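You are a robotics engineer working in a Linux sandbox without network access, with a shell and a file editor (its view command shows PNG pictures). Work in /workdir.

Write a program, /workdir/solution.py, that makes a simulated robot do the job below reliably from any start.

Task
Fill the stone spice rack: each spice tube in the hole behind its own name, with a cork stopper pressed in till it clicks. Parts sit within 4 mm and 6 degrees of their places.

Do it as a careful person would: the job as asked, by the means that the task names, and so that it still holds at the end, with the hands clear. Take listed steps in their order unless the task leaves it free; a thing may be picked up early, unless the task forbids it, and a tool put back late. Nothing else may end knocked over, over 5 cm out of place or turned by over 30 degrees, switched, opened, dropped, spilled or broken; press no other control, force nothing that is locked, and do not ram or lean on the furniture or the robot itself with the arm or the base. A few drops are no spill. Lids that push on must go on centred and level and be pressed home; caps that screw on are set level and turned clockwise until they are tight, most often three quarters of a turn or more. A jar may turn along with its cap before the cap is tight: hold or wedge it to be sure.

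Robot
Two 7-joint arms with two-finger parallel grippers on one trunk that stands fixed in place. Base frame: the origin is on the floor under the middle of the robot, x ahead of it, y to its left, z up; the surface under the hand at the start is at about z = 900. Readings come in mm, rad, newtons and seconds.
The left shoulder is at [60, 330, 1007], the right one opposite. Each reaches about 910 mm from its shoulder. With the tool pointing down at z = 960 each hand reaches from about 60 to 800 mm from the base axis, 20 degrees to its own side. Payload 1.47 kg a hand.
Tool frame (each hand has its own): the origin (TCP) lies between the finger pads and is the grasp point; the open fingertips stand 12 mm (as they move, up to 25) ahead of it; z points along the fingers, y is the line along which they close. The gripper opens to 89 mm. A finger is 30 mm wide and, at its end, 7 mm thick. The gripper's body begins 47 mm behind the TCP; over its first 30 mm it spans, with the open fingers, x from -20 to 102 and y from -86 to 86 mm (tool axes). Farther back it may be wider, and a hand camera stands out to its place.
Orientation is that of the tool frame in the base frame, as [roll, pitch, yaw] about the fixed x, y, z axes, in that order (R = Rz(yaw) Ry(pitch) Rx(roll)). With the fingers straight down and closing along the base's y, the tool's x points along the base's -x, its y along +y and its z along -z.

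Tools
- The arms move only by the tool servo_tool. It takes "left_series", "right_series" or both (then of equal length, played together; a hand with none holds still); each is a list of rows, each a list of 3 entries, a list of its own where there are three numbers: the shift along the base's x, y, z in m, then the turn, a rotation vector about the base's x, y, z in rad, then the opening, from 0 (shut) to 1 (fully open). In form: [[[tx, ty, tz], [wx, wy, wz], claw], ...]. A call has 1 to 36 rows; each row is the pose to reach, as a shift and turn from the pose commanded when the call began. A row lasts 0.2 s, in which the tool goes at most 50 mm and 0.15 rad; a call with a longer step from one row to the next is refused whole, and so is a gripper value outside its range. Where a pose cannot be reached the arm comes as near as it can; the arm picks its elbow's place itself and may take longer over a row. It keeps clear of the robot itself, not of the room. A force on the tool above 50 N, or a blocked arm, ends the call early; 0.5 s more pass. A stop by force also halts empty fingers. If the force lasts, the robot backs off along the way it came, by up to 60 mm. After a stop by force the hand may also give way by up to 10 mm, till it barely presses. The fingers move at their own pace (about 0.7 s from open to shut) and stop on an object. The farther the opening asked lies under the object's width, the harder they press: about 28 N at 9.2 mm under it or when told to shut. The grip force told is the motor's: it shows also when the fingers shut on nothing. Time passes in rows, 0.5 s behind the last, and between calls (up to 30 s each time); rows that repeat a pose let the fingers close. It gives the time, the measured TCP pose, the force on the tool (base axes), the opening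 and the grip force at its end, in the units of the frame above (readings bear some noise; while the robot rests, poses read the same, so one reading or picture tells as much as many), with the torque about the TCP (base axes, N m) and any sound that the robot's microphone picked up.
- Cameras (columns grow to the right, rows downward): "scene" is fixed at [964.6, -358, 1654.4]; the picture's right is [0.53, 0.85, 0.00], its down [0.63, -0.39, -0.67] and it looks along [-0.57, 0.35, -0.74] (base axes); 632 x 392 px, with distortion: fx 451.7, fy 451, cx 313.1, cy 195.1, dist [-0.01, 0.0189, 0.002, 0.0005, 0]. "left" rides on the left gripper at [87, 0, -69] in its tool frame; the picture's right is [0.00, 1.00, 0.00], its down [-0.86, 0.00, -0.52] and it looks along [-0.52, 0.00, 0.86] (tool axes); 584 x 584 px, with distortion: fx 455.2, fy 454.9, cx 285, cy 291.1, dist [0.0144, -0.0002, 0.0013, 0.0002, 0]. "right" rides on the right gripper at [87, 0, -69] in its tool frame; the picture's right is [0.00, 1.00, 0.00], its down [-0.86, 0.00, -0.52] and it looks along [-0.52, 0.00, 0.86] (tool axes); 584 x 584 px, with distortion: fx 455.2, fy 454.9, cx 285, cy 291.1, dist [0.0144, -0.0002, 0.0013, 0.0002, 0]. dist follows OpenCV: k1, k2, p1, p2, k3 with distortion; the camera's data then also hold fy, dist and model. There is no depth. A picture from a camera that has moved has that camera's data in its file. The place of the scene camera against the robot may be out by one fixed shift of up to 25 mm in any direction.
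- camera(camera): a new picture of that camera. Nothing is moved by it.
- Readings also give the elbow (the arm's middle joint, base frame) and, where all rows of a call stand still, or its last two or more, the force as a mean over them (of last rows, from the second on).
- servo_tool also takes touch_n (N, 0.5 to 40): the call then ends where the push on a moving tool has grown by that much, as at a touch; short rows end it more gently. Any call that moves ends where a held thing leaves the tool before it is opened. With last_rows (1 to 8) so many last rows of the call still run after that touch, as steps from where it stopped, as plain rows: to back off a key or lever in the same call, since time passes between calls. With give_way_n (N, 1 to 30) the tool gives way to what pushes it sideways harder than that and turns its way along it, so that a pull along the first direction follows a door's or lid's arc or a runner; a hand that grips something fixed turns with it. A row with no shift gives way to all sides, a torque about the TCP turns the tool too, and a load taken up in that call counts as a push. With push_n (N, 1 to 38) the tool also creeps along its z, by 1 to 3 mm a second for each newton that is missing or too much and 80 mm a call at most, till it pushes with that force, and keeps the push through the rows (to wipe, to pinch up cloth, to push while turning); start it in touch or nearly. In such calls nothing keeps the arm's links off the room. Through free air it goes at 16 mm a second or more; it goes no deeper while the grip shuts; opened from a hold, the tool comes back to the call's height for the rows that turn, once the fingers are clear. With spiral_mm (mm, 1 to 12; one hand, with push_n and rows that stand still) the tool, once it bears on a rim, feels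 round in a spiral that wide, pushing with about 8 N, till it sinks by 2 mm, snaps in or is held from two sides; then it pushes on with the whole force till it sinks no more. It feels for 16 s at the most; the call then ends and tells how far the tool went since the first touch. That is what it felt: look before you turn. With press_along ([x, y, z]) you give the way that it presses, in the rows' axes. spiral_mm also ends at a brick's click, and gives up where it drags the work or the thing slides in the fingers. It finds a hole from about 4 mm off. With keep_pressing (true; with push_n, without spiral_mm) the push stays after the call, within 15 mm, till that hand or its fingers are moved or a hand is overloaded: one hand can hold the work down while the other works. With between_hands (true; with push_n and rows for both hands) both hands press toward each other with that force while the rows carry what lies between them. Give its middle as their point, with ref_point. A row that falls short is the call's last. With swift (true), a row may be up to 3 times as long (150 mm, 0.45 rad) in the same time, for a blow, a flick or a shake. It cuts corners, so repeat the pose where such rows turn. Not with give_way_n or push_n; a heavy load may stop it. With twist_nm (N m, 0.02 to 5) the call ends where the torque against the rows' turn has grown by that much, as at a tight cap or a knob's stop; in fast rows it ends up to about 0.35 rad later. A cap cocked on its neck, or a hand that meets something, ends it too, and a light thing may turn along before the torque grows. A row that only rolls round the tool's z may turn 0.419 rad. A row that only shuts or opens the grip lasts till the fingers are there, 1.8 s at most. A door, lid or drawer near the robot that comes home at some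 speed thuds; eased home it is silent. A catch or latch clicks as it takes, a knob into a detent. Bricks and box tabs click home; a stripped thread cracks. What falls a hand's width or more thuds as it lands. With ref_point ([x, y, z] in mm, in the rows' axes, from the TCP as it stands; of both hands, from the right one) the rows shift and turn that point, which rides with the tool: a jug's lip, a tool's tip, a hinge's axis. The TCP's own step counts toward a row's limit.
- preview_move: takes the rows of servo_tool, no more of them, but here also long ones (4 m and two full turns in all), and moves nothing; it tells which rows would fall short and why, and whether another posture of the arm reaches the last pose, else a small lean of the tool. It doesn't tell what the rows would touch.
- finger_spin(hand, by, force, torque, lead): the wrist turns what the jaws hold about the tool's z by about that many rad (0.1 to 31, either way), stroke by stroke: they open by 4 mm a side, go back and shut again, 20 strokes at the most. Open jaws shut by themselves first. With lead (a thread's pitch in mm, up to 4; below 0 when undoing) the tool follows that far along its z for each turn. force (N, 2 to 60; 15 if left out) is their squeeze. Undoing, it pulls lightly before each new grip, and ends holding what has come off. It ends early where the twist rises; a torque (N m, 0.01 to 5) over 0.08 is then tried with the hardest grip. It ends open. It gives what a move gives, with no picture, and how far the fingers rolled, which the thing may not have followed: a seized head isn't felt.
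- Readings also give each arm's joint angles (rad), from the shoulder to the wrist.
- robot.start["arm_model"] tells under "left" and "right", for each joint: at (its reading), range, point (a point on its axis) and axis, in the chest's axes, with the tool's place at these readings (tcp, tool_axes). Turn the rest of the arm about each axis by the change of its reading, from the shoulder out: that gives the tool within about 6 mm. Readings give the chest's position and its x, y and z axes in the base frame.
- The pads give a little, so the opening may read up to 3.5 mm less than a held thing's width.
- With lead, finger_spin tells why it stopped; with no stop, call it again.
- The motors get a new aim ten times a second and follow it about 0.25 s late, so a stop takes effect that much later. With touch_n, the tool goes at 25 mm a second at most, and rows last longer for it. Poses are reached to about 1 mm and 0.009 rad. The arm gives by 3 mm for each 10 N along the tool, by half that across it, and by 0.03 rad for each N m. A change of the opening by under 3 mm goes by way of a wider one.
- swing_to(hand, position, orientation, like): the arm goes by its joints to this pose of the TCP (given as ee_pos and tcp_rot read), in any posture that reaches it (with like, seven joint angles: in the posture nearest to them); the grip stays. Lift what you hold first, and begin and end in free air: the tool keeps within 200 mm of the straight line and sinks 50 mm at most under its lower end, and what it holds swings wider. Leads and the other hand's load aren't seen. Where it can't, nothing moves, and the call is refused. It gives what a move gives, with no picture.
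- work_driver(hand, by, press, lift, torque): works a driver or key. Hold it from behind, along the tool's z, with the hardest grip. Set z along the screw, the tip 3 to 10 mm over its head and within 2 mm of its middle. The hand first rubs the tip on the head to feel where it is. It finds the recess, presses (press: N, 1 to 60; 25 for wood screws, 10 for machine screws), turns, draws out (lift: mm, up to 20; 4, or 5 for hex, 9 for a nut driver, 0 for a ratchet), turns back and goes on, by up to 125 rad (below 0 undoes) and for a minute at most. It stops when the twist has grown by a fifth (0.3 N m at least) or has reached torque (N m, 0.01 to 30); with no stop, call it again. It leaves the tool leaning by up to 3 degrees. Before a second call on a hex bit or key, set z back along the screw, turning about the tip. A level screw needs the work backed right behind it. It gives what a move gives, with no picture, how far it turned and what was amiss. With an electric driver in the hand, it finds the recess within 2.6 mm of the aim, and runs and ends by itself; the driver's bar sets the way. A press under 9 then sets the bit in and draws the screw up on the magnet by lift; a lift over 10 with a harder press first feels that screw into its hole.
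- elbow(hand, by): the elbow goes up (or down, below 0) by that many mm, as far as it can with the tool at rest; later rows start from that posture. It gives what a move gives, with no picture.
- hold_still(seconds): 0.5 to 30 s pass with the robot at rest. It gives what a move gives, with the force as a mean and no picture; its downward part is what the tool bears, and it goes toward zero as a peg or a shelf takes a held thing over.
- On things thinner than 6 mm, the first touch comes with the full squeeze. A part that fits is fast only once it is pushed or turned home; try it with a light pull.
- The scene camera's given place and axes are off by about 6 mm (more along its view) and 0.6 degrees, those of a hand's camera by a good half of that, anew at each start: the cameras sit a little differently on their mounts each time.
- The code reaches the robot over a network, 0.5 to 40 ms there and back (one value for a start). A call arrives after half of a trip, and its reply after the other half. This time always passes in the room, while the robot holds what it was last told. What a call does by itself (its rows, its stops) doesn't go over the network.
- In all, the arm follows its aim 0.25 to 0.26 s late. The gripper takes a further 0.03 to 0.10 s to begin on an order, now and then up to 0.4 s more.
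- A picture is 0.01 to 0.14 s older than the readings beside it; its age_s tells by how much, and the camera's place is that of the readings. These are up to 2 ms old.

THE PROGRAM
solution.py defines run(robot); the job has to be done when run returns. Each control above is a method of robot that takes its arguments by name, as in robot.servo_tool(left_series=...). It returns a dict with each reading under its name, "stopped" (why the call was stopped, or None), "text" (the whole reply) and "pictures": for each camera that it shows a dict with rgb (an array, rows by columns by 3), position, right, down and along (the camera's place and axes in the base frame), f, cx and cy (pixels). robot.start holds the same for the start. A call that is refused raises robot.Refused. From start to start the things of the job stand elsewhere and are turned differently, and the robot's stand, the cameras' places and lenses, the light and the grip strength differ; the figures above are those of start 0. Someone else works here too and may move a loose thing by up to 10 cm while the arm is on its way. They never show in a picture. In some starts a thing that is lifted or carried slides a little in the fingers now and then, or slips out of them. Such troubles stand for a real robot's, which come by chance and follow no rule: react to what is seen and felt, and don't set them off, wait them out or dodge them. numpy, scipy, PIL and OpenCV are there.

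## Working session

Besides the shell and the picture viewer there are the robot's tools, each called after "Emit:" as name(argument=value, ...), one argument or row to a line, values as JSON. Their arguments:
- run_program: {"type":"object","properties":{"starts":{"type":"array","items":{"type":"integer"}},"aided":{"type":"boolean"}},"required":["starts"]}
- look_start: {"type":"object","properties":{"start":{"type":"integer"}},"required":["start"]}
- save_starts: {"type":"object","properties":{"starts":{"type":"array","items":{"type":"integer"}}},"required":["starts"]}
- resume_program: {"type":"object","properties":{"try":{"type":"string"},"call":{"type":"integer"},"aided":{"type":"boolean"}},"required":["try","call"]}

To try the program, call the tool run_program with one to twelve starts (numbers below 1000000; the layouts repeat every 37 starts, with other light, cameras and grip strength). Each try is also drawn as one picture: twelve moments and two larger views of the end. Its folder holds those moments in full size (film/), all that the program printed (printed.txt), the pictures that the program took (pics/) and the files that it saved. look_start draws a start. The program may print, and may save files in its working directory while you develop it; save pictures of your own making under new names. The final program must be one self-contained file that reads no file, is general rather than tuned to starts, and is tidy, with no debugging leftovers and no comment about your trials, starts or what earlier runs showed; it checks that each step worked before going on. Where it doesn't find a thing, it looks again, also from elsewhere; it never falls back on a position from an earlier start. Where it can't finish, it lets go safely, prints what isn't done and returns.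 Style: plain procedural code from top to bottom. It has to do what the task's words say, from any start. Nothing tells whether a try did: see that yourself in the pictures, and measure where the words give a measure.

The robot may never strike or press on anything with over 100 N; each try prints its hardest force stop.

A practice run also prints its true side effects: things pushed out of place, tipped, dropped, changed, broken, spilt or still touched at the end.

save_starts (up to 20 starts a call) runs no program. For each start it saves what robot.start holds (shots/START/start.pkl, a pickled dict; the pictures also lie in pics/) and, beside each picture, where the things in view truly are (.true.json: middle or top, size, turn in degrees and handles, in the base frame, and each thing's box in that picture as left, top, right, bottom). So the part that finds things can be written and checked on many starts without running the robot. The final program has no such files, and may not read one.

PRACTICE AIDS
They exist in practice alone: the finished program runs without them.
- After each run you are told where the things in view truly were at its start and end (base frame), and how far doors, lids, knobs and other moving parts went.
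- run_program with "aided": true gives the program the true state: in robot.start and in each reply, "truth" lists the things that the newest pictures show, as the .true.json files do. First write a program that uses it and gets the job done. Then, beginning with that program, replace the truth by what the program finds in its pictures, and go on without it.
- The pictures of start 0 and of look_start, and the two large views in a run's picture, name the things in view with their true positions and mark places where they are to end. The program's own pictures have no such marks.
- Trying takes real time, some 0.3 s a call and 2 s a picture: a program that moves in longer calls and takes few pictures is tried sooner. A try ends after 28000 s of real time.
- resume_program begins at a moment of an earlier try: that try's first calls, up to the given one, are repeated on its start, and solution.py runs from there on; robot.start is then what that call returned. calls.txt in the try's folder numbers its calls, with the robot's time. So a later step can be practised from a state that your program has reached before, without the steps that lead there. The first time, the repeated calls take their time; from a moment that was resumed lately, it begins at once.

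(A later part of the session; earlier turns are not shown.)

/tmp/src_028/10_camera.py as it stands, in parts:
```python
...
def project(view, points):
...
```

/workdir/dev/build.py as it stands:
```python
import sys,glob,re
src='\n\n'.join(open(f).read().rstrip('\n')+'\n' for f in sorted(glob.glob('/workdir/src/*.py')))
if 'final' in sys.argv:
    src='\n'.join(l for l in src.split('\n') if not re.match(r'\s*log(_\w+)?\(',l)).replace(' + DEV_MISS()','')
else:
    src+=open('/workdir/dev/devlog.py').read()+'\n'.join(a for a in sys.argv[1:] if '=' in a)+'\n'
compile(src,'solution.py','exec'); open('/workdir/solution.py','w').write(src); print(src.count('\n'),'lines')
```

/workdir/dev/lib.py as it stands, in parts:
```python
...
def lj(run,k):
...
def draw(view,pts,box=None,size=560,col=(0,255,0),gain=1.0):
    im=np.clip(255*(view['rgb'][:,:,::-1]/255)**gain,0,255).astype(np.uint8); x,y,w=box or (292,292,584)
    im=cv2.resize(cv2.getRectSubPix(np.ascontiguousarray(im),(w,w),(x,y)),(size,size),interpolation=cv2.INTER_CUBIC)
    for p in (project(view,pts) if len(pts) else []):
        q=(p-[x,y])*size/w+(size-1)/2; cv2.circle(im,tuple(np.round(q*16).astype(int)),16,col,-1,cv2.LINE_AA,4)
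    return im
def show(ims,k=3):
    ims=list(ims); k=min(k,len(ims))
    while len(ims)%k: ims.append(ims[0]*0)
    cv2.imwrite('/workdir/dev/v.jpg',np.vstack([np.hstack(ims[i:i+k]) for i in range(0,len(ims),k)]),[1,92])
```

Emit:
run_program(
  starts=[525,526],
  aided=true,
)

```text
start 525: the program ran to its end; ended at 1168 s after 973 calls; force stops 0; side effects: none; picture: runs/032_start525/film.png
truly, at the start (base frame, mm): stone spice rack middle [635.0, -4.0, 919.0], turned -82.0 degrees; cinnamon tube middle [573.0, 313.0, 963.0], turned -143.0 degrees; cloves tube middle [612.0, 266.0, 963.0], turned -118.0 degrees; star anise tube middle [595.0, 355.0, 963.0], turned -93.0 degrees; cardamom tube middle [656.0, 351.0, 963.0], turned -143.0 degrees; orange peel tube middle [551.0, 270.0, 963.0], turned -118.0 degrees; allspice tube middle [634.0, 308.0, 963.0], turned -93.0 degrees; ginger tube middle [590.0, 223.0, 963.0], turned -143.0 degrees; cork stopper middle [536.0, -103.0, 913.0], turned -103.0 degrees; cork stopper middle [436.0, -279.0, 913.0], turned -71.0 degrees; cork stopper middle [451.0, -385.0, 913.0], turned -82.0 degrees; cork stopper middle [526.0, -288.0, 913.0], turned -7.0 degrees; cork stopper middle [552.0, -347.0, 913.0], turned 73.0 degrees; cork stopper middle [683.0, -257.0, 913.0], turned -125.0 degrees; cork stopper middle [684.0, -311.0, 913.0], turned -92.0 degrees; tube carrier middle [598.0, 300.0, 915.0], turned -118.0 degrees
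truly, at the end (base frame, mm): stone spice rack middle [635.0, -4.0, 919.0], turned -82.0 degrees; cinnamon tube middle [632.0, 126.0, 963.0], turned -158.0 degrees; cloves tube middle [638.0, 83.0, 963.0], turned 166.0 degrees; star anise tube middle [644.0, 40.0, 963.0], turned 149.0 degrees; cardamom tube middle [650.0, -3.0, 963.0], turned 141.0 degrees; orange peel tube middle [656.0, -44.0, 963.0], turned 139.0 degrees; allspice tube middle [661.0, -88.0, 963.0], turned 107.0 degrees; ginger tube middle [668.0, -130.0, 963.0], turned 121.0 degrees; cork stopper middle [632.0, 126.0, 1019.0], turned -121.0 degrees; cork stopper middle [661.0, -88.0, 1019.0], turned 39.0 degrees; cork stopper middle [656.0, -44.0, 1019.0], turned -27.0 degrees; cork stopper middle [650.0, -3.0, 1019.0], turned 69.0 degrees; cork stopper middle [638.0, 83.0, 1019.0], turned 157.0 degrees; cork stopper middle [644.0, 40.0, 1019.0], turned -49.0 degrees; cork stopper middle [668.0, -130.0, 1019.0], turned 6.0 degrees; tube carrier middle [598.0, 300.0, 915.0], turned -117.0 degrees
Setback: a part slipped out of the fingers
Setback: the right hand was held up on its way
Setback: a part slipped out of the fingers
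Setback: a part slipped out of the fingers
The rack is filled and corked.

start 526: the program ran to its end; ended at 1172 s after 945 calls; force stops 0; side effects: none; picture: runs/032_start526/film.png
truly, at the start (base frame, mm): stone spice rack middle [713.0, -72.0, 919.0], turned -2.0 degrees; cinnamon tube middle [513.0, 82.0, 963.0], turned -116.0 degrees; cloves tube middle [569.0, 58.0, 963.0], turned -91.0 degrees; star anise tube middle [514.0, 130.0, 963.0], turned -66.0 degrees; cardamom tube middle [570.0, 154.0, 963.0], turned -116.0 degrees; orange peel tube middle [513.0, 34.0, 963.0], turned -91.0 degrees; allspice tube middle [569.0, 106.0, 963.0], turned -66.0 degrees; ginger tube middle [568.0, 10.0, 963.0], turned -116.0 degrees; cork stopper middle [494.0, -258.0, 913.0], turned -56.0 degrees; cork stopper middle [525.0, -357.0, 913.0], turned 1.0 degrees; cork stopper middle [474.0, -462.0, 913.0], turned -69.0 degrees; cork stopper middle [570.0, -229.0, 913.0], turned -68.0 degrees; cork stopper middle [558.0, -420.0, 913.0], turned -62.0 degrees; cork stopper middle [580.0, -354.0, 913.0], turned -45.0 degrees; cork stopper middle [736.0, -275.0, 913.0], turned -111.0 degrees; tube carrier middle [541.0, 82.0, 915.0], turned -91.0 degrees
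truly, at the end (base frame, mm): stone spice rack middle [713.0, -72.0, 919.0], turned -2.0 degrees; cinnamon tube middle [585.0, -54.0, 963.0], turned -147.0 degrees; cloves tube middle [627.0, -56.0, 963.0], turned -82.0 degrees; star anise tube middle [670.0, -56.0, 963.0], turned -145.0 degrees; cardamom tube middle [714.0, -58.0, 963.0], turned -155.0 degrees; orange peel tube middle [758.0, -59.0, 963.0], turned -151.0 degrees; allspice tube middle [800.0, -61.0, 963.0], turned -15.0 degrees; ginger tube middle [842.0, -64.0, 963.0], turned -173.0 degrees; cork stopper middle [758.0, -59.0, 1019.0], turned -12.0 degrees; cork stopper middle [585.0, -54.0, 1019.0], turned 19.0 degrees; cork stopper middle [670.0, -56.0, 1019.0], turned -34.0 degrees; cork stopper middle [800.0, -61.0, 1019.0], turned -75.0 degrees; cork stopper middle [714.0, -58.0, 1019.0], turned -41.0 degrees; cork stopper middle [627.0, -56.0, 1019.0], turned -21.0 degrees; cork stopper middle [842.0, -64.0, 1019.0], turned -105.0 degrees; tube carrier middle [541.0, 82.0, 915.0], turned -90.0 degrees
Setback: a part slipped out of the fingers
Setback: the left hand was held up on its way
Setback: a part slipped out of the fingers
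Setback: a part slipped out of the fingers
The rack is filled and corked.
```

```bash
cd /workdir; for s in 525 526; do echo == $s; grep -nE "SETBACK|LETGO|press_cork|FALLEN|is_seated|BIG" runs/032_start$s/log.txt | cut -c1-170 | tail -40; grep -n "held up" -B8 runs/032_start$s/log.txt | cut -c1-260; done
```

```text
== 525
243:is_seated [ 0.41 -0.41  0.  ] 0.84
319:is_seated [-1.3  -0.38  0.  ] 0.88
372:is_seated [-1.19  0.91  0.  ] 0.93
426:is_seated [ 0.93 -0.68  0.  ] 0.88
482:is_seated [0.85 0.1  0.  ] 0.93
530:is_seated [0.28 1.25 0.  ] 0.89
578:is_seated [ 0.62 -0.49  0.  ] 0.9
629:is_seated [ 0.59  0.21 -0.  ] 0.98
684:LETGO 20
685:SETBACK a part slipped out of the fingers
701:press_cork 7 -7.553183929804618
912:SETBACK the right hand was held up on its way
1083:press_cork 7 -9.554175561480633
1088:press_cork 7 -11.354175561480815
1093:press_cork 7 -8.554175561480633
1098:press_cork 7 -9.854175561480815
1103:press_cork 7 -10.753183929804663
1108:press_cork 7 11.6468160701952
1111:press_cork 12 8.1468160701952
1114:press_cork 12 0.5468160701952911
1121:is_seated [ 1.04  0.93 -0.  ] 0.94
1180:is_seated [ 0.7  -0.13  0.  ] 0.95
1222:LETGO 16
1223:SETBACK a part slipped out of the fingers
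1240:press_cork 7 -10.454175561480724
1245:press_cork 7 11.745824438519321
1248:press_cork 12 5.84582443851923
1251:press_cork 12 -0.054175561480633405
1259:is_seated [-0.51 -0.25 -0.  ] 0.96
1321:is_seated [ 0.01  0.37 -0.  ] 0.96
1379:LETGO 18
1380:SETBACK a part slipped out of the fingers
1397:press_cork 7 8.645824438519185
1400:press_cork 12 9.145824438519185
1403:press_cork 12 8.245824438519321
1406:press_cork 20 6.145824438519185
1410:press_cork 20 0.34582443851923017
1418:is_seated [-0.97 -0.04 -0.  ] 0.95
1475:is_seated [ 0.18 -0.32 -0.  ] 0.96
904-  PIC 85 right cpu 118
905-see_held [ 0.   -0.12  0.  ] 0.0 1.31 1.31 
906-TRUTH held [ 0.28 -1.11 -0.16] 0 
907-check_rack [-0.08  0.    0.  ] 0.97 163
908-  #573 t715.0 servo r  [ 638.2   76.2 1089.6] [94.3 37.2] F [0.1, 0.0, -0.8] g 29.2 el [ 261 -233 1203] q [ 0.46  0.68 -0.06  0.91  0.66  1.35 -1.31] 
909-  #574 t716.6 servo r {'touch_n': 4} [ 639.9   73.8 1076.2] [93.9 37.1] F [0.5, 0.3, 0.7] g 29.2 el [ 260 -232 1206] q [ 0.46  0.66 -0.06  0.97  0.66  1.31 -1.33] ["stopped in row 2 (right hand): the force on the tool changed by as much as was asked; the c
910-  #575 t717.6 servo r {'touch_n': 4} [ 639.6   74.  1075.9] [93.8 37.4] F [-0.7, 0.0, 1.8] g 29.2 el [ 258 -235 1212] q [ 0.46  0.65 -0.05  0.99  0.66  1.3  -1.34] ["stopped in row 2 (right hand): the force on the tool changed by as much as was asked; the 
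911-  #576 t718.7 servo r {'touch_n': 4} [ 639.6   74.6 1075.7] [93.8 37.5] F [0.8, 0.0, 2.1] g 29.2 el [ 258 -235 1212] q [ 0.46  0.65 -0.05  0.99  0.66  1.3  -1.34] ["stopped in row 2 (right hand): the force on the tool changed by as much as was asked; the c
912:SETBACK the right hand was held up on its way
== 526
241:is_seated [-0.22 -0.64  0.  ] 0.78
281:TRUTH held [-0.61  0.27 -2.59] 1 BIG
346:is_seated [-0.73 -0.42  0.  ] 0.81
392:is_seated [ 0.58 -0.24  0.  ] 0.78
435:is_seated [-0.31 -1.03  0.  ] 0.89
482:is_seated [1.01 0.2  0.  ] 0.83
523:is_seated [-0.45  0.65  0.  ] 0.79
567:is_seated [ 1.03 -0.16  0.  ] 0.85
621:is_seated [-1.48 -1.58 -0.  ] 0.89
668:LETGO 20
669:SETBACK a part slipped out of the fingers
686:press_cork 7 -4.775005720445279
692:press_cork 7 -9.940453260782306
989:SETBACK the left hand was held up on its way
1147:press_cork 7 10.617454288699719
1150:press_cork 12 0.11745428869971875
1158:is_seated [-0.76 -0.06 -0.  ] 0.83
1208:is_seated [ 0.47  0.88 -0.  ] 0.87
1259:LETGO 16
1260:SETBACK a part slipped out of the fingers
1275:press_cork 7 0.34681607019524563
1278:press_cork 12 -0.15318392980475437
1286:is_seated [ 0.   -0.34 -0.  ] 0.93
1344:is_seated [-0.45  0.03 -0.  ] 0.88
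1396:LETGO 18
1397:SETBACK a part slipped out of the fingers
1412:press_cork 7 12.145824438519185
1415:press_cork 12 11.445824438519367
1418:press_cork 12 8.245824438519321
1421:press_cork 20 6.245824438519321
1425:press_cork 20 -0.054175561480633405
1433:is_seated [-0.37 -0.36 -0.  ] 0.89
1493:is_seated [ 0.48 -0.17 -0.  ] 0.86
981-  PIC 93 left cpu 128
982-see_held [0. 0. 0.] 0.0 1.57 1.57 
983-TRUTH held [-0.05  0.43  0.6 ] 0 
984-check_rack [-0.54 -0.19 -0.  ] 0.98 80
985-  #609 t778.5 servo l  [ 788.7  -57.2 1089.9] [-18.2  48.8] F [1.1, -1.1, -0.5] g 30.1 el [ 270  214 1183] q [ 0.49  0.77  0.04  0.98 -0.31  0.57  0.38] 
986-  #610 t780.1 servo l {'touch_n': 4} [ 788.2  -58.3 1075.8] [-18.2  49.4] F [-0.2, 0.0, 1.4] g 30.1 el [ 270  219 1184] q [ 0.5   0.76  0.02  1.03 -0.33  0.52  0.4 ] ["stopped in row 2 (left hand): the force on the tool changed by as much as was asked; the
987-  #611 t781.3 servo l {'touch_n': 4} [ 788.6  -58.  1075.7] [-18.2  49.4] F [-0.8, -0.8, 0.5] g 30.1 el [ 270  216 1183] q [ 0.49  0.76  0.02  1.03 -0.33  0.52  0.4 ] ["stopped in row 2 (left hand): the force on the tool changed by as much as was asked; th
988-  #612 t782.5 servo l {'touch_n': 4} [ 788.   -57.6 1075.1] [-18.2  49.7] F [0.2, 0.5, 1.1] g 30.1 el [ 269  214 1187] q [ 0.5   0.75  0.02  1.05 -0.33  0.5   0.4 ] ["stopped in row 2 (left hand): the force on the tool changed by as much as was asked; the 
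989:SETBACK the left hand was held up on its way
```

```bash
cd /workdir; sed -n 676,730p runs/032_start525/log.txt | cut -c1-200; echo; sed -n 660,700p runs/032_start526/log.txt | cut -c1-200
```

```text
see_held [ 0.    0.   -0.38] 0.0 1.52 1.51 
TRUTH held [ 0.1  -0.82 -0.3 ] 0 
check_rack [-0.01 -0.11  0.  ] 0.98 60
TRUTH rack [ 1.49 -0.41] -0.1
  #440 t523.8 servo r {'touch_n': 4} [ 640.6   78.7 1071.7] [78.1 30.9] F [-0.3, -0.1, -0.1] g 29.8 el [ 249 -252 1224] q [ 0.3   0.59  0.32  1.12  0.25  1.09 -0.9 ] 
  #441 t525.1 servo r  [ 640.6   78.6 1071.7] [78.1 30.9] F [0.3, 0.4, -0.2] g 37.1 el [ 249 -252 1224] q [ 0.3   0.59  0.32  1.12  0.25  1.09 -0.9 ] 
  #442 t526.1 servo r  [ 639.6   79.  1101. ] [78.1 30.9] F [-0.4, -0.2, 0.3] g 37.1 el [ 252 -250 1219] q [ 0.31  0.61  0.31  1.01  0.23  1.18 -0.87] 
  #443 t527.2 servo r  [ 639.6   79.  1101. ] [78.  30.9] F [0.1, 0.2, -0.1] g 0.0 el [ 252 -250 1219] q [ 0.31  0.61  0.31  1.01  0.23  1.18 -0.87] 
LETGO 20
SETBACK a part slipped out of the fingers
  #444 t529.1 servo r  [ 625.6   35.2 1159. ] [57.2 30.7] F [0.0, 0.6, -0.4] g 0.0 el [ 196 -271 1266] q [ 0.34  0.35  0.22  1.24  0.18  1.08 -0.52] 
  #445 t530.9 servo r  [ 613.4    7.  1201.1] [43.4 31.2] F [-1.0, 0.6, -0.8] g 0.0 el [ 171 -280 1281] q [ 0.37  0.24  0.17  1.28  0.1   1.09 -0.26] 
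  #446 t532.0 servo r  [ 604.8  -24.3 1240.1] [29.3 31.2] F [0.1, -0.1, 0.0] g 0.0 el [ 155 -282 1287] q [ 0.4   0.18  0.13  1.25 -0.03  1.17  0.02] 
  #447 t532.7 servo r  [ 604.9  -24.1 1240.2] [29.3 31.2] F [-0.1, 0.7, 0.1] g 0.0 el [ 155 -282 1287] q [ 0.4   0.18  0.13  1.25 -0.03  1.17  0.02] 
  PIC 68 right cpu 47
find_rack 0 [636.74  -4.16   4.85] 0.97 True 181 6.013095
find_rack 1 [642.64 -46.77   4.85] 0.86 True 149 6.0134125
find_rack -1 [630.82  38.42   4.85] 0.8 True 158 6.0133514
find_rack 2 [648.51 -89.34   4.85] 0.7 True 116 6.0134907
find_rack -2 [624.92  81.02   4.85] 0.68 True 146 6.013587
TRUTH rack [ 1.74 -0.16] -0.1
  #449 t535.6 servo r  [ 619.6   18.8 1181.8] [31.6 28.7] F [0.4, -0.1, -0.3] g 0.0 el [ 177 -264 1270] q [ 0.44  0.3   0.15  1.24 -0.07  1.11  0.04] 
  #450 t537.1 servo r  [ 641.6   84.9 1089.6] [35.7 24.9] F [-0.3, -0.1, -0.2] g 0.0 el [ 224 -229 1232] q [ 0.51  0.54  0.17  1.12 -0.1   1.05  0.04] 
  #451 t538.1 servo r {'touch_n': 4} [ 641.3   85.  1082.3] [35.7 24.9] F [0.4, 0.8, 0.0] g 0.0 el [ 225 -227 1235] q [ 0.51  0.53  0.17  1.15 -0.1   1.03  0.05] 
  #452 t541.4 servo r {'touch_n': 7} [ 642.6   84.  1052.9] [35.7 25.2] F [2.3, 1.0, 2.9] g 0.0 el [ 226 -230 1238] q [ 0.5   0.52  0.17  1.26 -0.1   0.93  0.05] 
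press_cork 7 -7.553183929804618
  #453 t542.3 servo r  [ 640.8   85.2 1087.2] [35.7 24.9] F [0.4, 1.1, 0.3] g 0.0 el [ 226 -230 1233] q [ 0.51  0.53  0.17  1.13 -0.1   1.05  0.05] 
  #454 t544.2 servo r  [ 619.1   62.6 1200.7] [35.3 29.4] F [0.2, 0.1, 0.4] g 40.1 el [ 201 -240 1253] q [ 0.5   0.43  0.18  1.   -0.09  1.2   0.04] 
  #455 t545.2 servo r  [ 607.9   58.  1242.7] [35.2 31. ] F [-0.9, 0.0, -0.1] g 40.1 el [ 204 -239 1251] q [ 0.51  0.43  0.18  0.89 -0.1   1.29  0.04] 
  #456 t546.0 servo r  [ 608.    57.9 1242.3] [35.2 30.9] F [-0.1, -0.4, -1.2] g 40.1 el [ 204 -239 1251] q [ 0.51  0.43  0.18  0.89 -0.1   1.29  0.04] 
  PIC 69 right cpu 48
spot_strays [[  0.57 864.6  209.     6.02   1.27 915.9 ]
 [  0.45 859.6  186.5    0.     1.27 915.9 ]
 [  0.26 892.1  -73.5    4.97   1.27 915.9 ]
 [  0.32 624.6  231.5    2.62   1.57 915.  ]
 [  0.33 637.1  256.5    2.62   1.57 915.  ]
 [  0.2  872.1  -86.     5.24   1.27 915.9 ]]
  #458 t553.6 servo r  [ 631.8   31.4 1239.8] [32.1 31.1] F [0.2, 0.3, 0.1] g 40.1 el [ 208 -242 1248] q [ 0.47  0.44  0.16  0.87 -0.09  1.29  0.04] 
  #459 t554.3 servo r  [ 631.9   31.3 1239.6] [32.1 31.1] F [-0.1, 0.4, -0.5] g 40.1 el [ 210 -243 1248] q [ 0.47  0.44  0.16  0.87 -0.09  1.29  0.04] 
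  PIC 70 right cpu 55
spot_strays [[  0.54 862.5  200.     6.02   1.27 915.9 ]
 [  0.38 612.5  210.     2.62   1.27 915.9 ]
 [  0.39 667.5   92.5    3.4    1.57 915.  ]
 [  0.34 672.5   70.     3.4    1.57 915.  ]
 [  0.39 862.5  177.5    0.26   1.27 915.9 ]
 [  0.34 637.5  260.     2.62   1.27 915.9 ]]
  #461 t562.4 servo r  [ 525.    57.4 1239.3] [40.1 31.3] F [-0.9, 0.5, -0.1] g 40.1 el [ 124 -283 1291] q [ 0.49  0.1   0.22  1.35 -0.03  1.14  0.01] 
  #462 t563.7 servo r  [ 454.7   72.3 1238.4] [46. 31.] F [-0.3, 0.3, 0.2] g 40.1 el [  84 -300 1303] q [ 0.52 -0.05  0.26  1.53  0.03  1.12 -0.03] 
  #463 t564.5 servo r  [ 454.9   72.1 1238.4] [46.1 31. ] F [-0.7, 0.0, 0.4] g 40.1 el [  84 -300 1303] q [ 0.52 -0.05  0.26  1.53  0.03  1.12 -0.03] 
  PIC 71 right cpu 62
spot_strays [[  0.55 375.    62.5    0.     0.   920.85]
 [  0.   252.5  240.     0.     3.14 906.15]
 [  0.   262.5  -37.5    2.62   1.27 915.9 ]
 [  0.   255.   140.     0.     3.14 906.15]
 [  0.   257.5  177.5    0.     3.14 906.15]

see_held [ 0.   -0.12  0.38] 0.0 1.4 1.38 
TRUTH held [-1.21 -0.1   0.58] 0 
check_rack [ 0.13 -0.5  -0.  ] 0.97 35
TRUTH rack [ 1.1  -0.83] -0.0
  #426 t521.0 servo r {'touch_n': 4} [ 792.9  -62.1 1069.6] [10.1 42.9] F [-0.3, -0.6, -0.4] g 29.3 el [ 266 -280 1216] q [ 0.17  0.62  0.3   1.23 -0.52  0.62  0.49] 
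  #427 t522.3 servo r  [ 792.9  -62.  1069.6] [10.1 42.9] F [-0.1, 0.8, 0.3] g 36.9 el [ 266 -280 1216] q [ 0.17  0.62  0.3   1.23 -0.52  0.62  0.49] 
  #428 t523.4 servo r  [ 792.2  -62.2 1100.2] [10.1 42.9] F [-1.1, -1.0, 1.3] g 36.9 el [ 266 -278 1220] q [ 0.18  0.62  0.31  1.15 -0.49  0.7   0.46] 
  #429 t524.6 servo r  [ 792.2  -62.2 1100. ] [10.1 42.9] F [-0.3, 0.3, 1.0] g 0.0 el [ 266 -278 1220] q [ 0.18  0.62  0.31  1.15 -0.49  0.7   0.46] 
LETGO 20
SETBACK a part slipped out of the fingers
  #430 t525.7 servo r  [ 746.7  -71.2 1157.4] [14.4 38.3] F [0.3, 0.5, -0.6] g 0.0 el [ 238 -290 1247] q [ 0.11  0.48  0.4   1.16 -0.37  0.88  0.29] 
  #431 t526.6 servo r  [ 701.2  -82.5 1211.7] [19.3 33.5] F [0.1, -0.7, -0.3] g 0.0 el [ 216 -297 1257] q [ 0.06  0.4   0.46  1.08 -0.26  1.12  0.15] 
  #432 t527.7 servo r  [ 679.6  -86.5 1238.5] [21.5 30.6] F [0.8, -0.3, 0.4] g 0.0 el [ 218 -292 1256] q [ 0.08  0.41  0.47  0.95 -0.24  1.28  0.1 ] 
  #433 t528.4 servo r  [ 679.6  -86.6 1238.4] [21.5 30.6] F [-0.8, 0.3, 1.0] g 0.0 el [ 218 -292 1256] q [ 0.08  0.41  0.47  0.95 -0.24  1.28  0.1 ] 
  PIC 68 right cpu 43
find_rack 0 [713.94 -72.21   6.25] 1.0 True 131 6.011362
find_rack 1 [756.86 -73.74   6.25] 0.85 True 132 6.0120745
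find_rack -1 [670.94 -70.64   6.25] 1.0 True 104 6.0116434
find_rack 2 [799.83 -75.25   6.25] 0.72 True 129 6.0118494
find_rack -2 [627.99 -69.18   6.25] 1.0 True 75 6.011362
TRUTH rack [ 0.94 -0.21] -0.0
  #435 t530.9 servo r  [ 725.4  -77.4 1177.9] [21.  35.7] F [0.3, -0.2, -1.1] g 0.0 el [ 226 -299 1253] q [ 0.05  0.44  0.45  1.16 -0.26  0.97  0.12] 
  #436 t532.0 servo r  [ 771.9  -66.9 1121.4] [20.  40.5] F [0.1, -0.3, -0.8] g 0.0 el [ 253 -295 1232] q [ 0.08  0.55  0.41  1.2  -0.32  0.74  0.16] 
  #437 t533.7 servo r  [ 794.7  -63.4 1089. ] [19.9 43.1] F [0.0, 0.3, 0.9] g 0.0 el [ 269 -292 1217] q [ 0.09  0.62  0.38  1.21 -0.35  0.61  0.18] 
  #438 t535.5 servo r {'touch_n': 4} [ 796.1  -63.  1083.5] [19.9 43.1] F [0.7, 0.7, 0.5] g 0.0 el [ 268 -292 1217] q [ 0.09  0.63  0.38  1.21 -0.35  0.6   0.18] 
  #439 t539.0 servo r {'touch_n': 7} [ 795.8  -63.1 1055.3] [20.  43.7] F [2.9, 1.1, 5.1] g 0.0 el [ 269 -292 1214] q [ 0.09  0.63  0.36  1.29 -0.37  0.5   0.21] 
press_cork 7 -4.775005720445279
  #440 t540.1 servo r  [ 794.3  -63.2 1084.4] [20.1 43.1] F [-0.2, 0.3, -0.2] g 0.0 el [ 267 -290 1219] q [ 0.09  0.62  0.37  1.22 -0.34  0.6   0.18] 
  #441 t540.8 servo r  [ 794.9  -62.8 1089.6] [20.1 43.1] F [-1.1, -0.8, -1.0] g 0.0 el [ 268 -291 1216] q [ 0.1   0.62  0.38  1.2  -0.34  0.61  0.18] 
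  #442 t542.0 servo r  [ 757.3  -60.1 1090.7] [21.2 31.2] F [0.6, -0.2, 0.3] g 0.0 el [ 265 -284 1220] q [ 0.13  0.62  0.39  1.08 -0.3   0.94  0.13] 
  #443 t543.0 servo r {'touch_n': 4} [ 758.   -60.1 1082.6] [21.2 30.9] F [1.2, 0.2, -0.1] g 0.0 el [ 266 -285 1215] q [ 0.13  0.62  0.39  1.1  -0.3   0.93  0.13] 
  #444 t546.4 servo r {'touch_n': 7} [ 757.7  -58.4 1050.7] [21.2 30.9] F [0.0, -0.5, 0.6] g 0.0 el [ 262 -289 1219] q [ 0.12  0.62  0.39  1.2  -0.3   0.84  0.15] 
press_cork 7 -9.940453260782306
  #445 t547.5 servo r  [ 757.4  -58.1 1089.4] [21.2 30.8] F [0.3, -0.5, -0.1] g 0.0 el [ 265 -280 1215] q [ 0.14  0.62  0.39  1.07 -0.29  0.95  0.13] 
  #446 t548.5 servo r  [ 726.7  -78.2 1164.2] [20.7 30.6] F [0.7, -0.2, 0.1] g 40.1 el [ 241 -288 1242] q [ 0.12  0.51  0.4   1.02 -0.25  1.11  0.1 ] 
  #447 t549.8 servo r  [ 693.7  -98.5 1241.2] [20.3 31.1] F [-0.5, 0.3, 0.1] g 40.1 el [ 228 -289 1249] q [ 0.12  0.46  0.4   0.88 -0.22  1.3   0.08] 
  #448 t550.5 servo r  [ 693.9  -98.5 1240.8] [20.3 31.1] F [0.5, 0.0, -0.1] g 40.1 el [ 228 -289 1249] q [ 0.12  0.46  0.4   0.88 -0.22  1.3   0.08] 
  PIC 69 right cpu 45
pot [1012.5 -282.5  900. ]
spot_strays [[  0.62 597.2   40.3    3.14   1.27 915.9 ]
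 [  0.57 597.2  127.8    3.14   1.27 915.9 ]
```

```bash
cd /workdir; cat dev/lib.py; cat src/45_fallen.py
```

```text
import glob,pickle,json,time
for f in sorted(glob.glob('/workdir/src/*.py')): exec(compile(open(f).read(),f,'exec'))
np.set_printoptions(suppress=True,precision=2,linewidth=200)
def ld(run,n,mount=np.zeros(6)):
    r,st=pickle.load(open(f'/workdir/runs/{run}/{n}.pkl','rb')); cam=list(r['pictures'])[0]
    v=make_view(r['pictures'][cam],mount,st.get(cam+'_finger_gap')); v['truth']=r.get('truth',[]); v['st']=st; return v
def tru(v,name): return [t for t in v['truth'] if name in t['name']]
def log(*a): pass
def log_truth(*a): pass
def lj(run,k):
    import os
    d=sorted(glob.glob(f'/workdir/runs/{run}*'))[0]
    job=pickle.load(open(f'{d}/j{k:03d}.pkl','rb'))
    for t in job['things']: t['part']=TUBE if t['part']['height']>50 else CORK
    for h in job['held'].values():
        if h: h['part']=h['thing']['part']
    fs=sorted((f for f in glob.glob(f'{d}/pics/*.png') if not os.path.basename(f).startswith('000')),key=lambda f:int(os.path.basename(f).split('_')[0]))
    pic={**job['pic'],'rgb':cv2.imread(fs[k-1])[:,:,::-1]}; hand=job['hand']
    return job,hand,make_view(pic,job['mount'][hand],finger_gap(job,hand))
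def draw(view,pts,box=None,size=560,col=(0,255,0),gain=1.0):
    im=np.clip(255*(view['rgb'][:,:,::-1]/255)**gain,0,255).astype(np.uint8); x,y,w=box or (292,292,584)
    im=cv2.resize(cv2.getRectSubPix(np.ascontiguousarray(im),(w,w),(x,y)),(size,size),interpolation=cv2.INTER_CUBIC)
    for p in (project(view,pts) if len(pts) else []):
        q=(p-[x,y])*size/w+(size-1)/2; cv2.circle(im,tuple(np.round(q*16).astype(int)),16,col,-1,cv2.LINE_AA,4)
    return im
def show(ims,k=3):
    ims=list(ims); k=min(k,len(ims))
    while len(ims)%k: ims.append(ims[0]*0)
    cv2.imwrite('/workdir/dev/v.jpg',np.vstack([np.hstack(ims[i:i+k]) for i in range(0,len(ims),k)]),[1,92])
# ---------------------------------------------------------------- finding a part that has fallen


def standing_out(contrast, part):
    """Three numbers for a colour relative to the wood: how dark it is, and the two hues that tell this part best."""
    red, green, blue = np.moveaxis(contrast, -1, 0)
    dark, reddish, yellowish = np.maximum(-red - 0.2, 0) / 0.4, (red - green) / 0.3, (green - blue) / 0.6
    tan = np.maximum(green - 0.6 * red - 0.4 * blue, 0) / 0.08 * (red > -0.35)
    numbers = np.clip(np.stack([dark, reddish, tan if part is CORK else yellowish], -1), -1, 1)
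    return np.float32(numbers * ((1, 0.4, 0.7) if part is CORK else (0.7, 1, 1)))


def against_wood(view, part):
    """The view with a layer that tells how each pixel stands out from the table; what isn't table is hidden."""
    colour = view["log"] - np.log(wood_colour(view) + 14)
    foreign = np.abs(colour - colour.mean(2, keepdims=True)).max(2) > 0.2
    size = int(45 * view["K"][0, 0] / (view["at"][2] - TABLE)) | 1
    disc = cv2.getStructuringElement(cv2.MORPH_ELLIPSE, (size, size))
    free = view["free"] * (1 - cv2.dilate(cv2.morphologyEx(np.uint8(foreign), cv2.MORPH_OPEN, disc), np.ones((5, 5))))
    wood = (free * ~foreign * (np.abs(colour[..., 0]) < 0.25))[..., None]
    around = cv2.GaussianBlur(colour * wood, (0, 0), 15) / (cv2.GaussianBlur(wood, (0, 0), 15)[..., None] + 0.02)
    return {**view, "free": free, "contrast": standing_out(colour - around, part)}


def pieces(thing):
    """A part as cylinders along its axis, its band first: radius, lower and upper end, and how it stands out."""
    if thing["part"] is CORK:
        shapes = [(14.7, 14.7, 27, (110, 59, 25)), (11.2, 0, 14.7, (202, 140, 75))]
    else:
        shapes = [(13.5, 41.5, 86, 0.85 * np.array(LABELS[thing["name"]]) - (0, 0, 15)),
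                  (13.3, 0, 41.5, 0.5 * np.add(LOOKS[thing["name"]][1], (130, 100, 85))),
                  (13.3, 86, 110, (175, 128, 90))]
    return [(*shape, standing_out(np.log(np.add(colour, 14) / np.add(WOOD, 14)), thing["part"]))
            for *shape, colour in shapes]


def band_height(part):
    return (part["band"][1] + part["band"][2]) / 2


def leaning(heading, lean):
    return np.sin(lean) * flat(heading) + np.cos(lean) * UP


def portrait(eye, thing, foot, axis):
    """Points that cover a part and a margin round it as seen from the eye, and what to expect at each."""
    middle, size = foot + axis * thing["part"]["height"] / 2, thing["part"]["height"] / 2 + 12
    side = unit(np.cross(eye - middle, axis + 1e-3))
    cells = level_grid((0, 0), 1, 1 / 12, 0).reshape(-1, 3)
    points = middle + 25 * cells[:, :1] * side + size * cells[:, 1:2] * unit(np.cross(eye - middle, side))
    rays = (points - foot)[:, None] + np.arange(-40, 40)[:, None] * unit(points - eye)[:, None]
    heights = rays @ axis
    radii = np.sqrt(np.maximum((rays ** 2).sum(-1) - heights ** 2, 0))
    wanted, nearest = np.zeros_like(points), np.full(len(points), np.inf)
    for radius, low, high, looks in pieces(thing):
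        inside = (radii < radius) & (heights > low) & (heights < high)
        hit = inside.any(1) & (inside.argmax(1) < nearest)
        wanted[hit], nearest[hit] = looks, inside.argmax(1)[hit]
    return points, wanted


def likeness_at(view, thing, middle, axis, shifts):
    """How well (up to 1) the view shows the part with its band's middle here, for each of the shifts."""
    points, wanted = portrait(view["at"], thing, middle - axis * band_height(thing["part"]), axis)
    pixels = project(view, points) + (project(view, middle + shifts) - project(view, middle))[:, None]
    seen, free = read_pixels(view["contrast"], pixels), read_pixels(view["free"], pixels)[..., None]
    seen = (seen - (seen * free).sum(1, keepdims=True) / (free.sum(1, keepdims=True) + 1e-6)) * free
    seen, wanted = seen.reshape(len(shifts), -1), (wanted - wanted.mean(0)).ravel()
    return seen @ unit(wanted) / np.maximum(np.linalg.norm(seen, axis=1), 0.7 * np.linalg.norm(wanted))


def resting_guesses(views, thing, place):
    """Ways in which the part may rest near this place, the likeliest first: likeness, x, y, heading, lean, z."""
    shifts, guesses = level_grid((0, 0), 15, 2.5, 0).reshape(-1, 3), []
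    for lean, height in thing["part"]["rests"]:
        for heading in np.arange(24) * np.pi / 12 if 0 < lean < np.pi else [0]:
            middle, axis = at_height(place, TABLE + height), leaning(heading, lean)
            likeness = np.mean([likeness_at(view, thing, middle, axis, shifts) for view in views], 0)
            guesses.append((likeness.max(), *(middle + shifts[likeness.argmax()])[:2], heading, lean, middle[2]))
    return sorted(guesses, reverse=True)


def fit_resting(views, thing, place):
    """The foot and axis of the part that the views show resting near this place, or None."""
    part, fits = thing["part"], []
    views, weight = [against_wood(view, part) for view in views], 1.0 if part is CORK else 0.3
    for _, x, y, heading, lean, z in resting_guesses(views, thing, place)[:10]:
        def pose_of(numbers):
            axis = leaning(numbers[2], lean)
            return at_height(numbers, z) - axis * band_height(part), axis

        numbers, share = fit_outline(views, part["band"], pose_of, [x, y, heading], (3, 1.5, 1), np.array([5, 5, 0.3]))
        foot, axis = pose_of(numbers)
        likeness = np.mean([likeness_at(view, thing, at_height(numbers, z), axis, np.zeros((1, 3))) for view in views])
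        bonus = 0.3 * (share - 0.5) * (abs(axis[2]) if part is CORK else 1)
        fits.append((likeness + weight * share, likeness + bonus, foot, axis))
        log("fit_resting", round(likeness, 2), round(share, 2), numbers, lean)
    _, certainty, foot, axis = max(fits, key=lambda fit: fit[0])
    return (foot, axis) if certainty > (0.6 if part is CORK else 0.45) else None


def spot_strays(job, view, thing, middle):
    """Places where the view may show this part resting on the table, the likeliest first."""
    view = against_wood(without(view, job, standing(job), rack=True), thing["part"])
    grid, band = level_grid(middle, 280, 2.5, TABLE + 15), pieces(thing)[0][3]
    seen = sample(view, "contrast", grid) * sample(view, "free", grid)[..., None]
    like = np.clip(seen @ band / (band @ band), 0, 1) * (unit(seen) @ unit(band)) ** 2
    foreign = np.clip(2 * np.linalg.norm(seen, axis=-1) - 0.6, 0, 1)
    blobs = cv2.GaussianBlur(like, (0, 0), 4) * (1 - cv2.GaussianBlur(foreign, (0, 0), 16)) ** 2
    guesses = [resting_guesses([view], thing, place)[0] for place in peaks(blobs, grid, 0.06, 35, 6)]
    log("spot_strays", np.array(guesses))
    least = 0.55 if thing["part"] is CORK else 0.38
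    return [at_height(guess[1:], TABLE + 15) for guess in sorted(guesses, reverse=True) if guess[0] > least]


def inspect(job, hand, thing, place):
    """Looks at a place from close by in two attitudes; gives the foot and axis of the part there, or None."""
    slanted = 0.17 if np.linalg.norm(place - SHOULDERS[hand]) < 700 else 0.9
    views = [without(look_at(job, hand, place, FREE_HEIGHT + higher, tilt=tilt), job, standing(job), rack=True)
             for higher, tilt in ((0, LOOK_TILT), (40, slanted))]
    note_pots(job, views[:1])
    views = [view for view in views if sample(view, "free", place + 12 * flat_ring(12)).mean() > 0.5]
    return fit_resting(views, thing, place) if views else None


def find_fallen(job, thing, last_place):
    """Searches the table for a part, working outward from its last place; gives its foot and axis, or None."""
    spots = [np.array([x, y, TABLE]) for x in (480, 740) for y in (-450, -175, 100, 380)]
    tried = []
    for spot in [at_height(last_place, TABLE)] + sorted(spots, key=lambda spot: np.linalg.norm(spot - last_place)):
        hand = hand_for(spot, job["working"] or "right")
        view = look_at(job, hand, spot, SURVEY_HEIGHT)
        note_pots(job, [view])
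        for place in spot_strays(job, view, thing, spot)[:3]:
            hand = hand_for(place, hand)
            if depth_inside(job, [place])[0] > -150 and in_the_open(job, place) and place[0] > 280 \
                    and np.linalg.norm(place - SHOULDERS[hand]) < 800 \
                    and all(np.linalg.norm(place - other) > 8 for other in tried):
                tried.append(place)
                pose = inspect(job, hand, thing, place)
                if pose:
                    log_fallen(job, thing, pose)
                    return pose
    return None
```

```bash
cd /workdir; cat > /tmp/v1.py <<'EOF'
exec(open('/workdir/dev/lib.py').read())
ims=[]
for run,ks,p in (('032_start525',(68,69,85),(638,83,1025)),('032_start526',(68,69,93),(800,-61,1025))):
    for k in ks:
        job,hand,v=lj(run,k)
        q=project(v,np.array([p],float))[0]
        print(run,k,[(t['centre'],t['tilt'],t['yaw']) for t in job['truth'] if 'stopper' in t['name'] and np.linalg.norm(np.array(t['centre'])-p)<40])
        ims.append(draw(v,[],(float(q[0]),float(q[1]),200),420))
show(ims)
EOF
python /tmp/v1.py
```

```text
032_start525 68 [([634.0, 81.0, 1026.0], 39, 156.0)]
032_start525 69 [([634.0, 82.0, 1026.0], 38, 153.0)]
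032_start525 85 [([634.0, 82.0, 1026.0], 38, 153.0)]
032_start526 68 [([796.0, -63.0, 1026.0], 38, -73.0)]
032_start526 69 [([797.0, -63.0, 1026.0], 40, -74.0)]
032_start526 93 [([797.0, -63.0, 1026.0], 40, -74.0)]
```

View /workdir/dev/v.jpg

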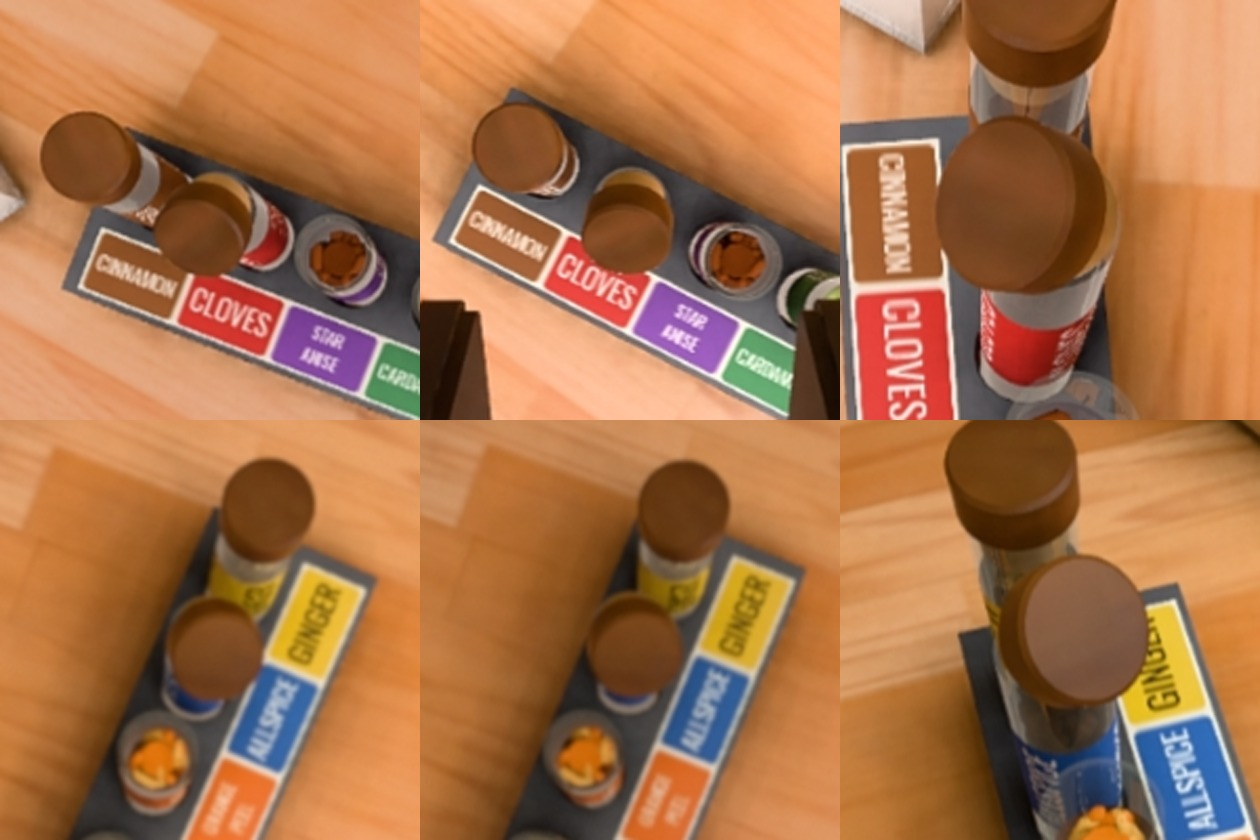

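```bash
cd /workdir; python dev/build.py final; awk 'length>120' solution.py; grep -nE "log_|DEV|\blog\(|truth|pickle|open\(|start [0-9]|trial" solution.py; python - <<'EOF'
import ast,re
s=open('/workdir/solution.py').read(); t=ast.parse(s)
names=[n.name for n in t.body if isinstance(n,(ast.FunctionDef,ast.ClassDef))]
for n in t.body:
    if isinstance(n,ast.Assign):
        for x in ast.walk(n.targets[0]):
            if isinstance(x,ast.Name): names.append(x.id)
print('unused',[n for n in names if len(re.findall(r'\b'+n+r'\b',s))<2])
for f in t.body:
    if isinstance(f,ast.FunctionDef):
        st={x.id for x in ast.walk(f) if isinstance(x,ast.Name) and isinstance(x.ctx,ast.Store)}|{a.arg for a in f.args.args}
        ld={x.id for x in ast.walk(f) if isinstance(x,ast.Name) and isinstance(x.ctx,ast.Load)}
        if st-ld-{'_'}: print(f.name,st-ld-{'_'})
EOF
python -m pyflakes solution.py 2>&1 | head; cp solution.py /tmp/final_033.py; cp -r src /tmp/src_033; sed -n '/^# -* camera/,/^# -* moving/p' solution.py | head -5; grep -n "^# ---" solution.py
```

```text
1967 lines
117:            "rgb": rgb, "log": np.log(cv2.GaussianBlur(rgb, (0, 0), 0.7) + 14),
226:    miss = np.log(np.add(seen, 25.0) / np.add(wanted, 25.0))
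325:        def misses(trial):
326:            new_foot, new_axis = pose_of(trial)
328:            return np.r_[(moved * marks[:, 3:6]).sum(1) - marks[:, 6], 0.2 * (trial - start) / spread]
462:    shade = np.log((seen.max(1)[:, None] + 1) / wanted.max(1))
938:            hue, shade = tint(seen) - tint(wanted), np.log((seen.max() + 1) / wanted.max(1))
1030:    return [foot for foot, share in fits if share > 0.4 and looks_like_cork(view, foot) and in_the_open(job, foot)]
1074:def in_the_open(job, place):
1171:    colour = view["log"] - np.log(wood_colour(view) + 14)
1189:    return [(*shape, standing_out(np.log(np.add(colour, 14) / np.add(WOOD, 14)), thing["part"]))
1290:            if depth_inside(job, [place])[0] > -150 and in_the_open(job, place) and place[0] > 280 \
unused ['run']
python3.13: No module named pyflakes
94:# ---------------------------------------------------------------- pictures
230:# ---------------------------------------------------------------- round things in pictures
340:# ---------------------------------------------------------------- seeing the rack
489:# ---------------------------------------------------------------- moving
737:# ---------------------------------------------------------------- finding the things
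1157:# ---------------------------------------------------------------- finding a part that has fallen
1300:# ---------------------------------------------------------------- choosing how to hold the hand
1578:# ---------------------------------------------------------------- handling the parts
1869:# ---------------------------------------------------------------- the job
```

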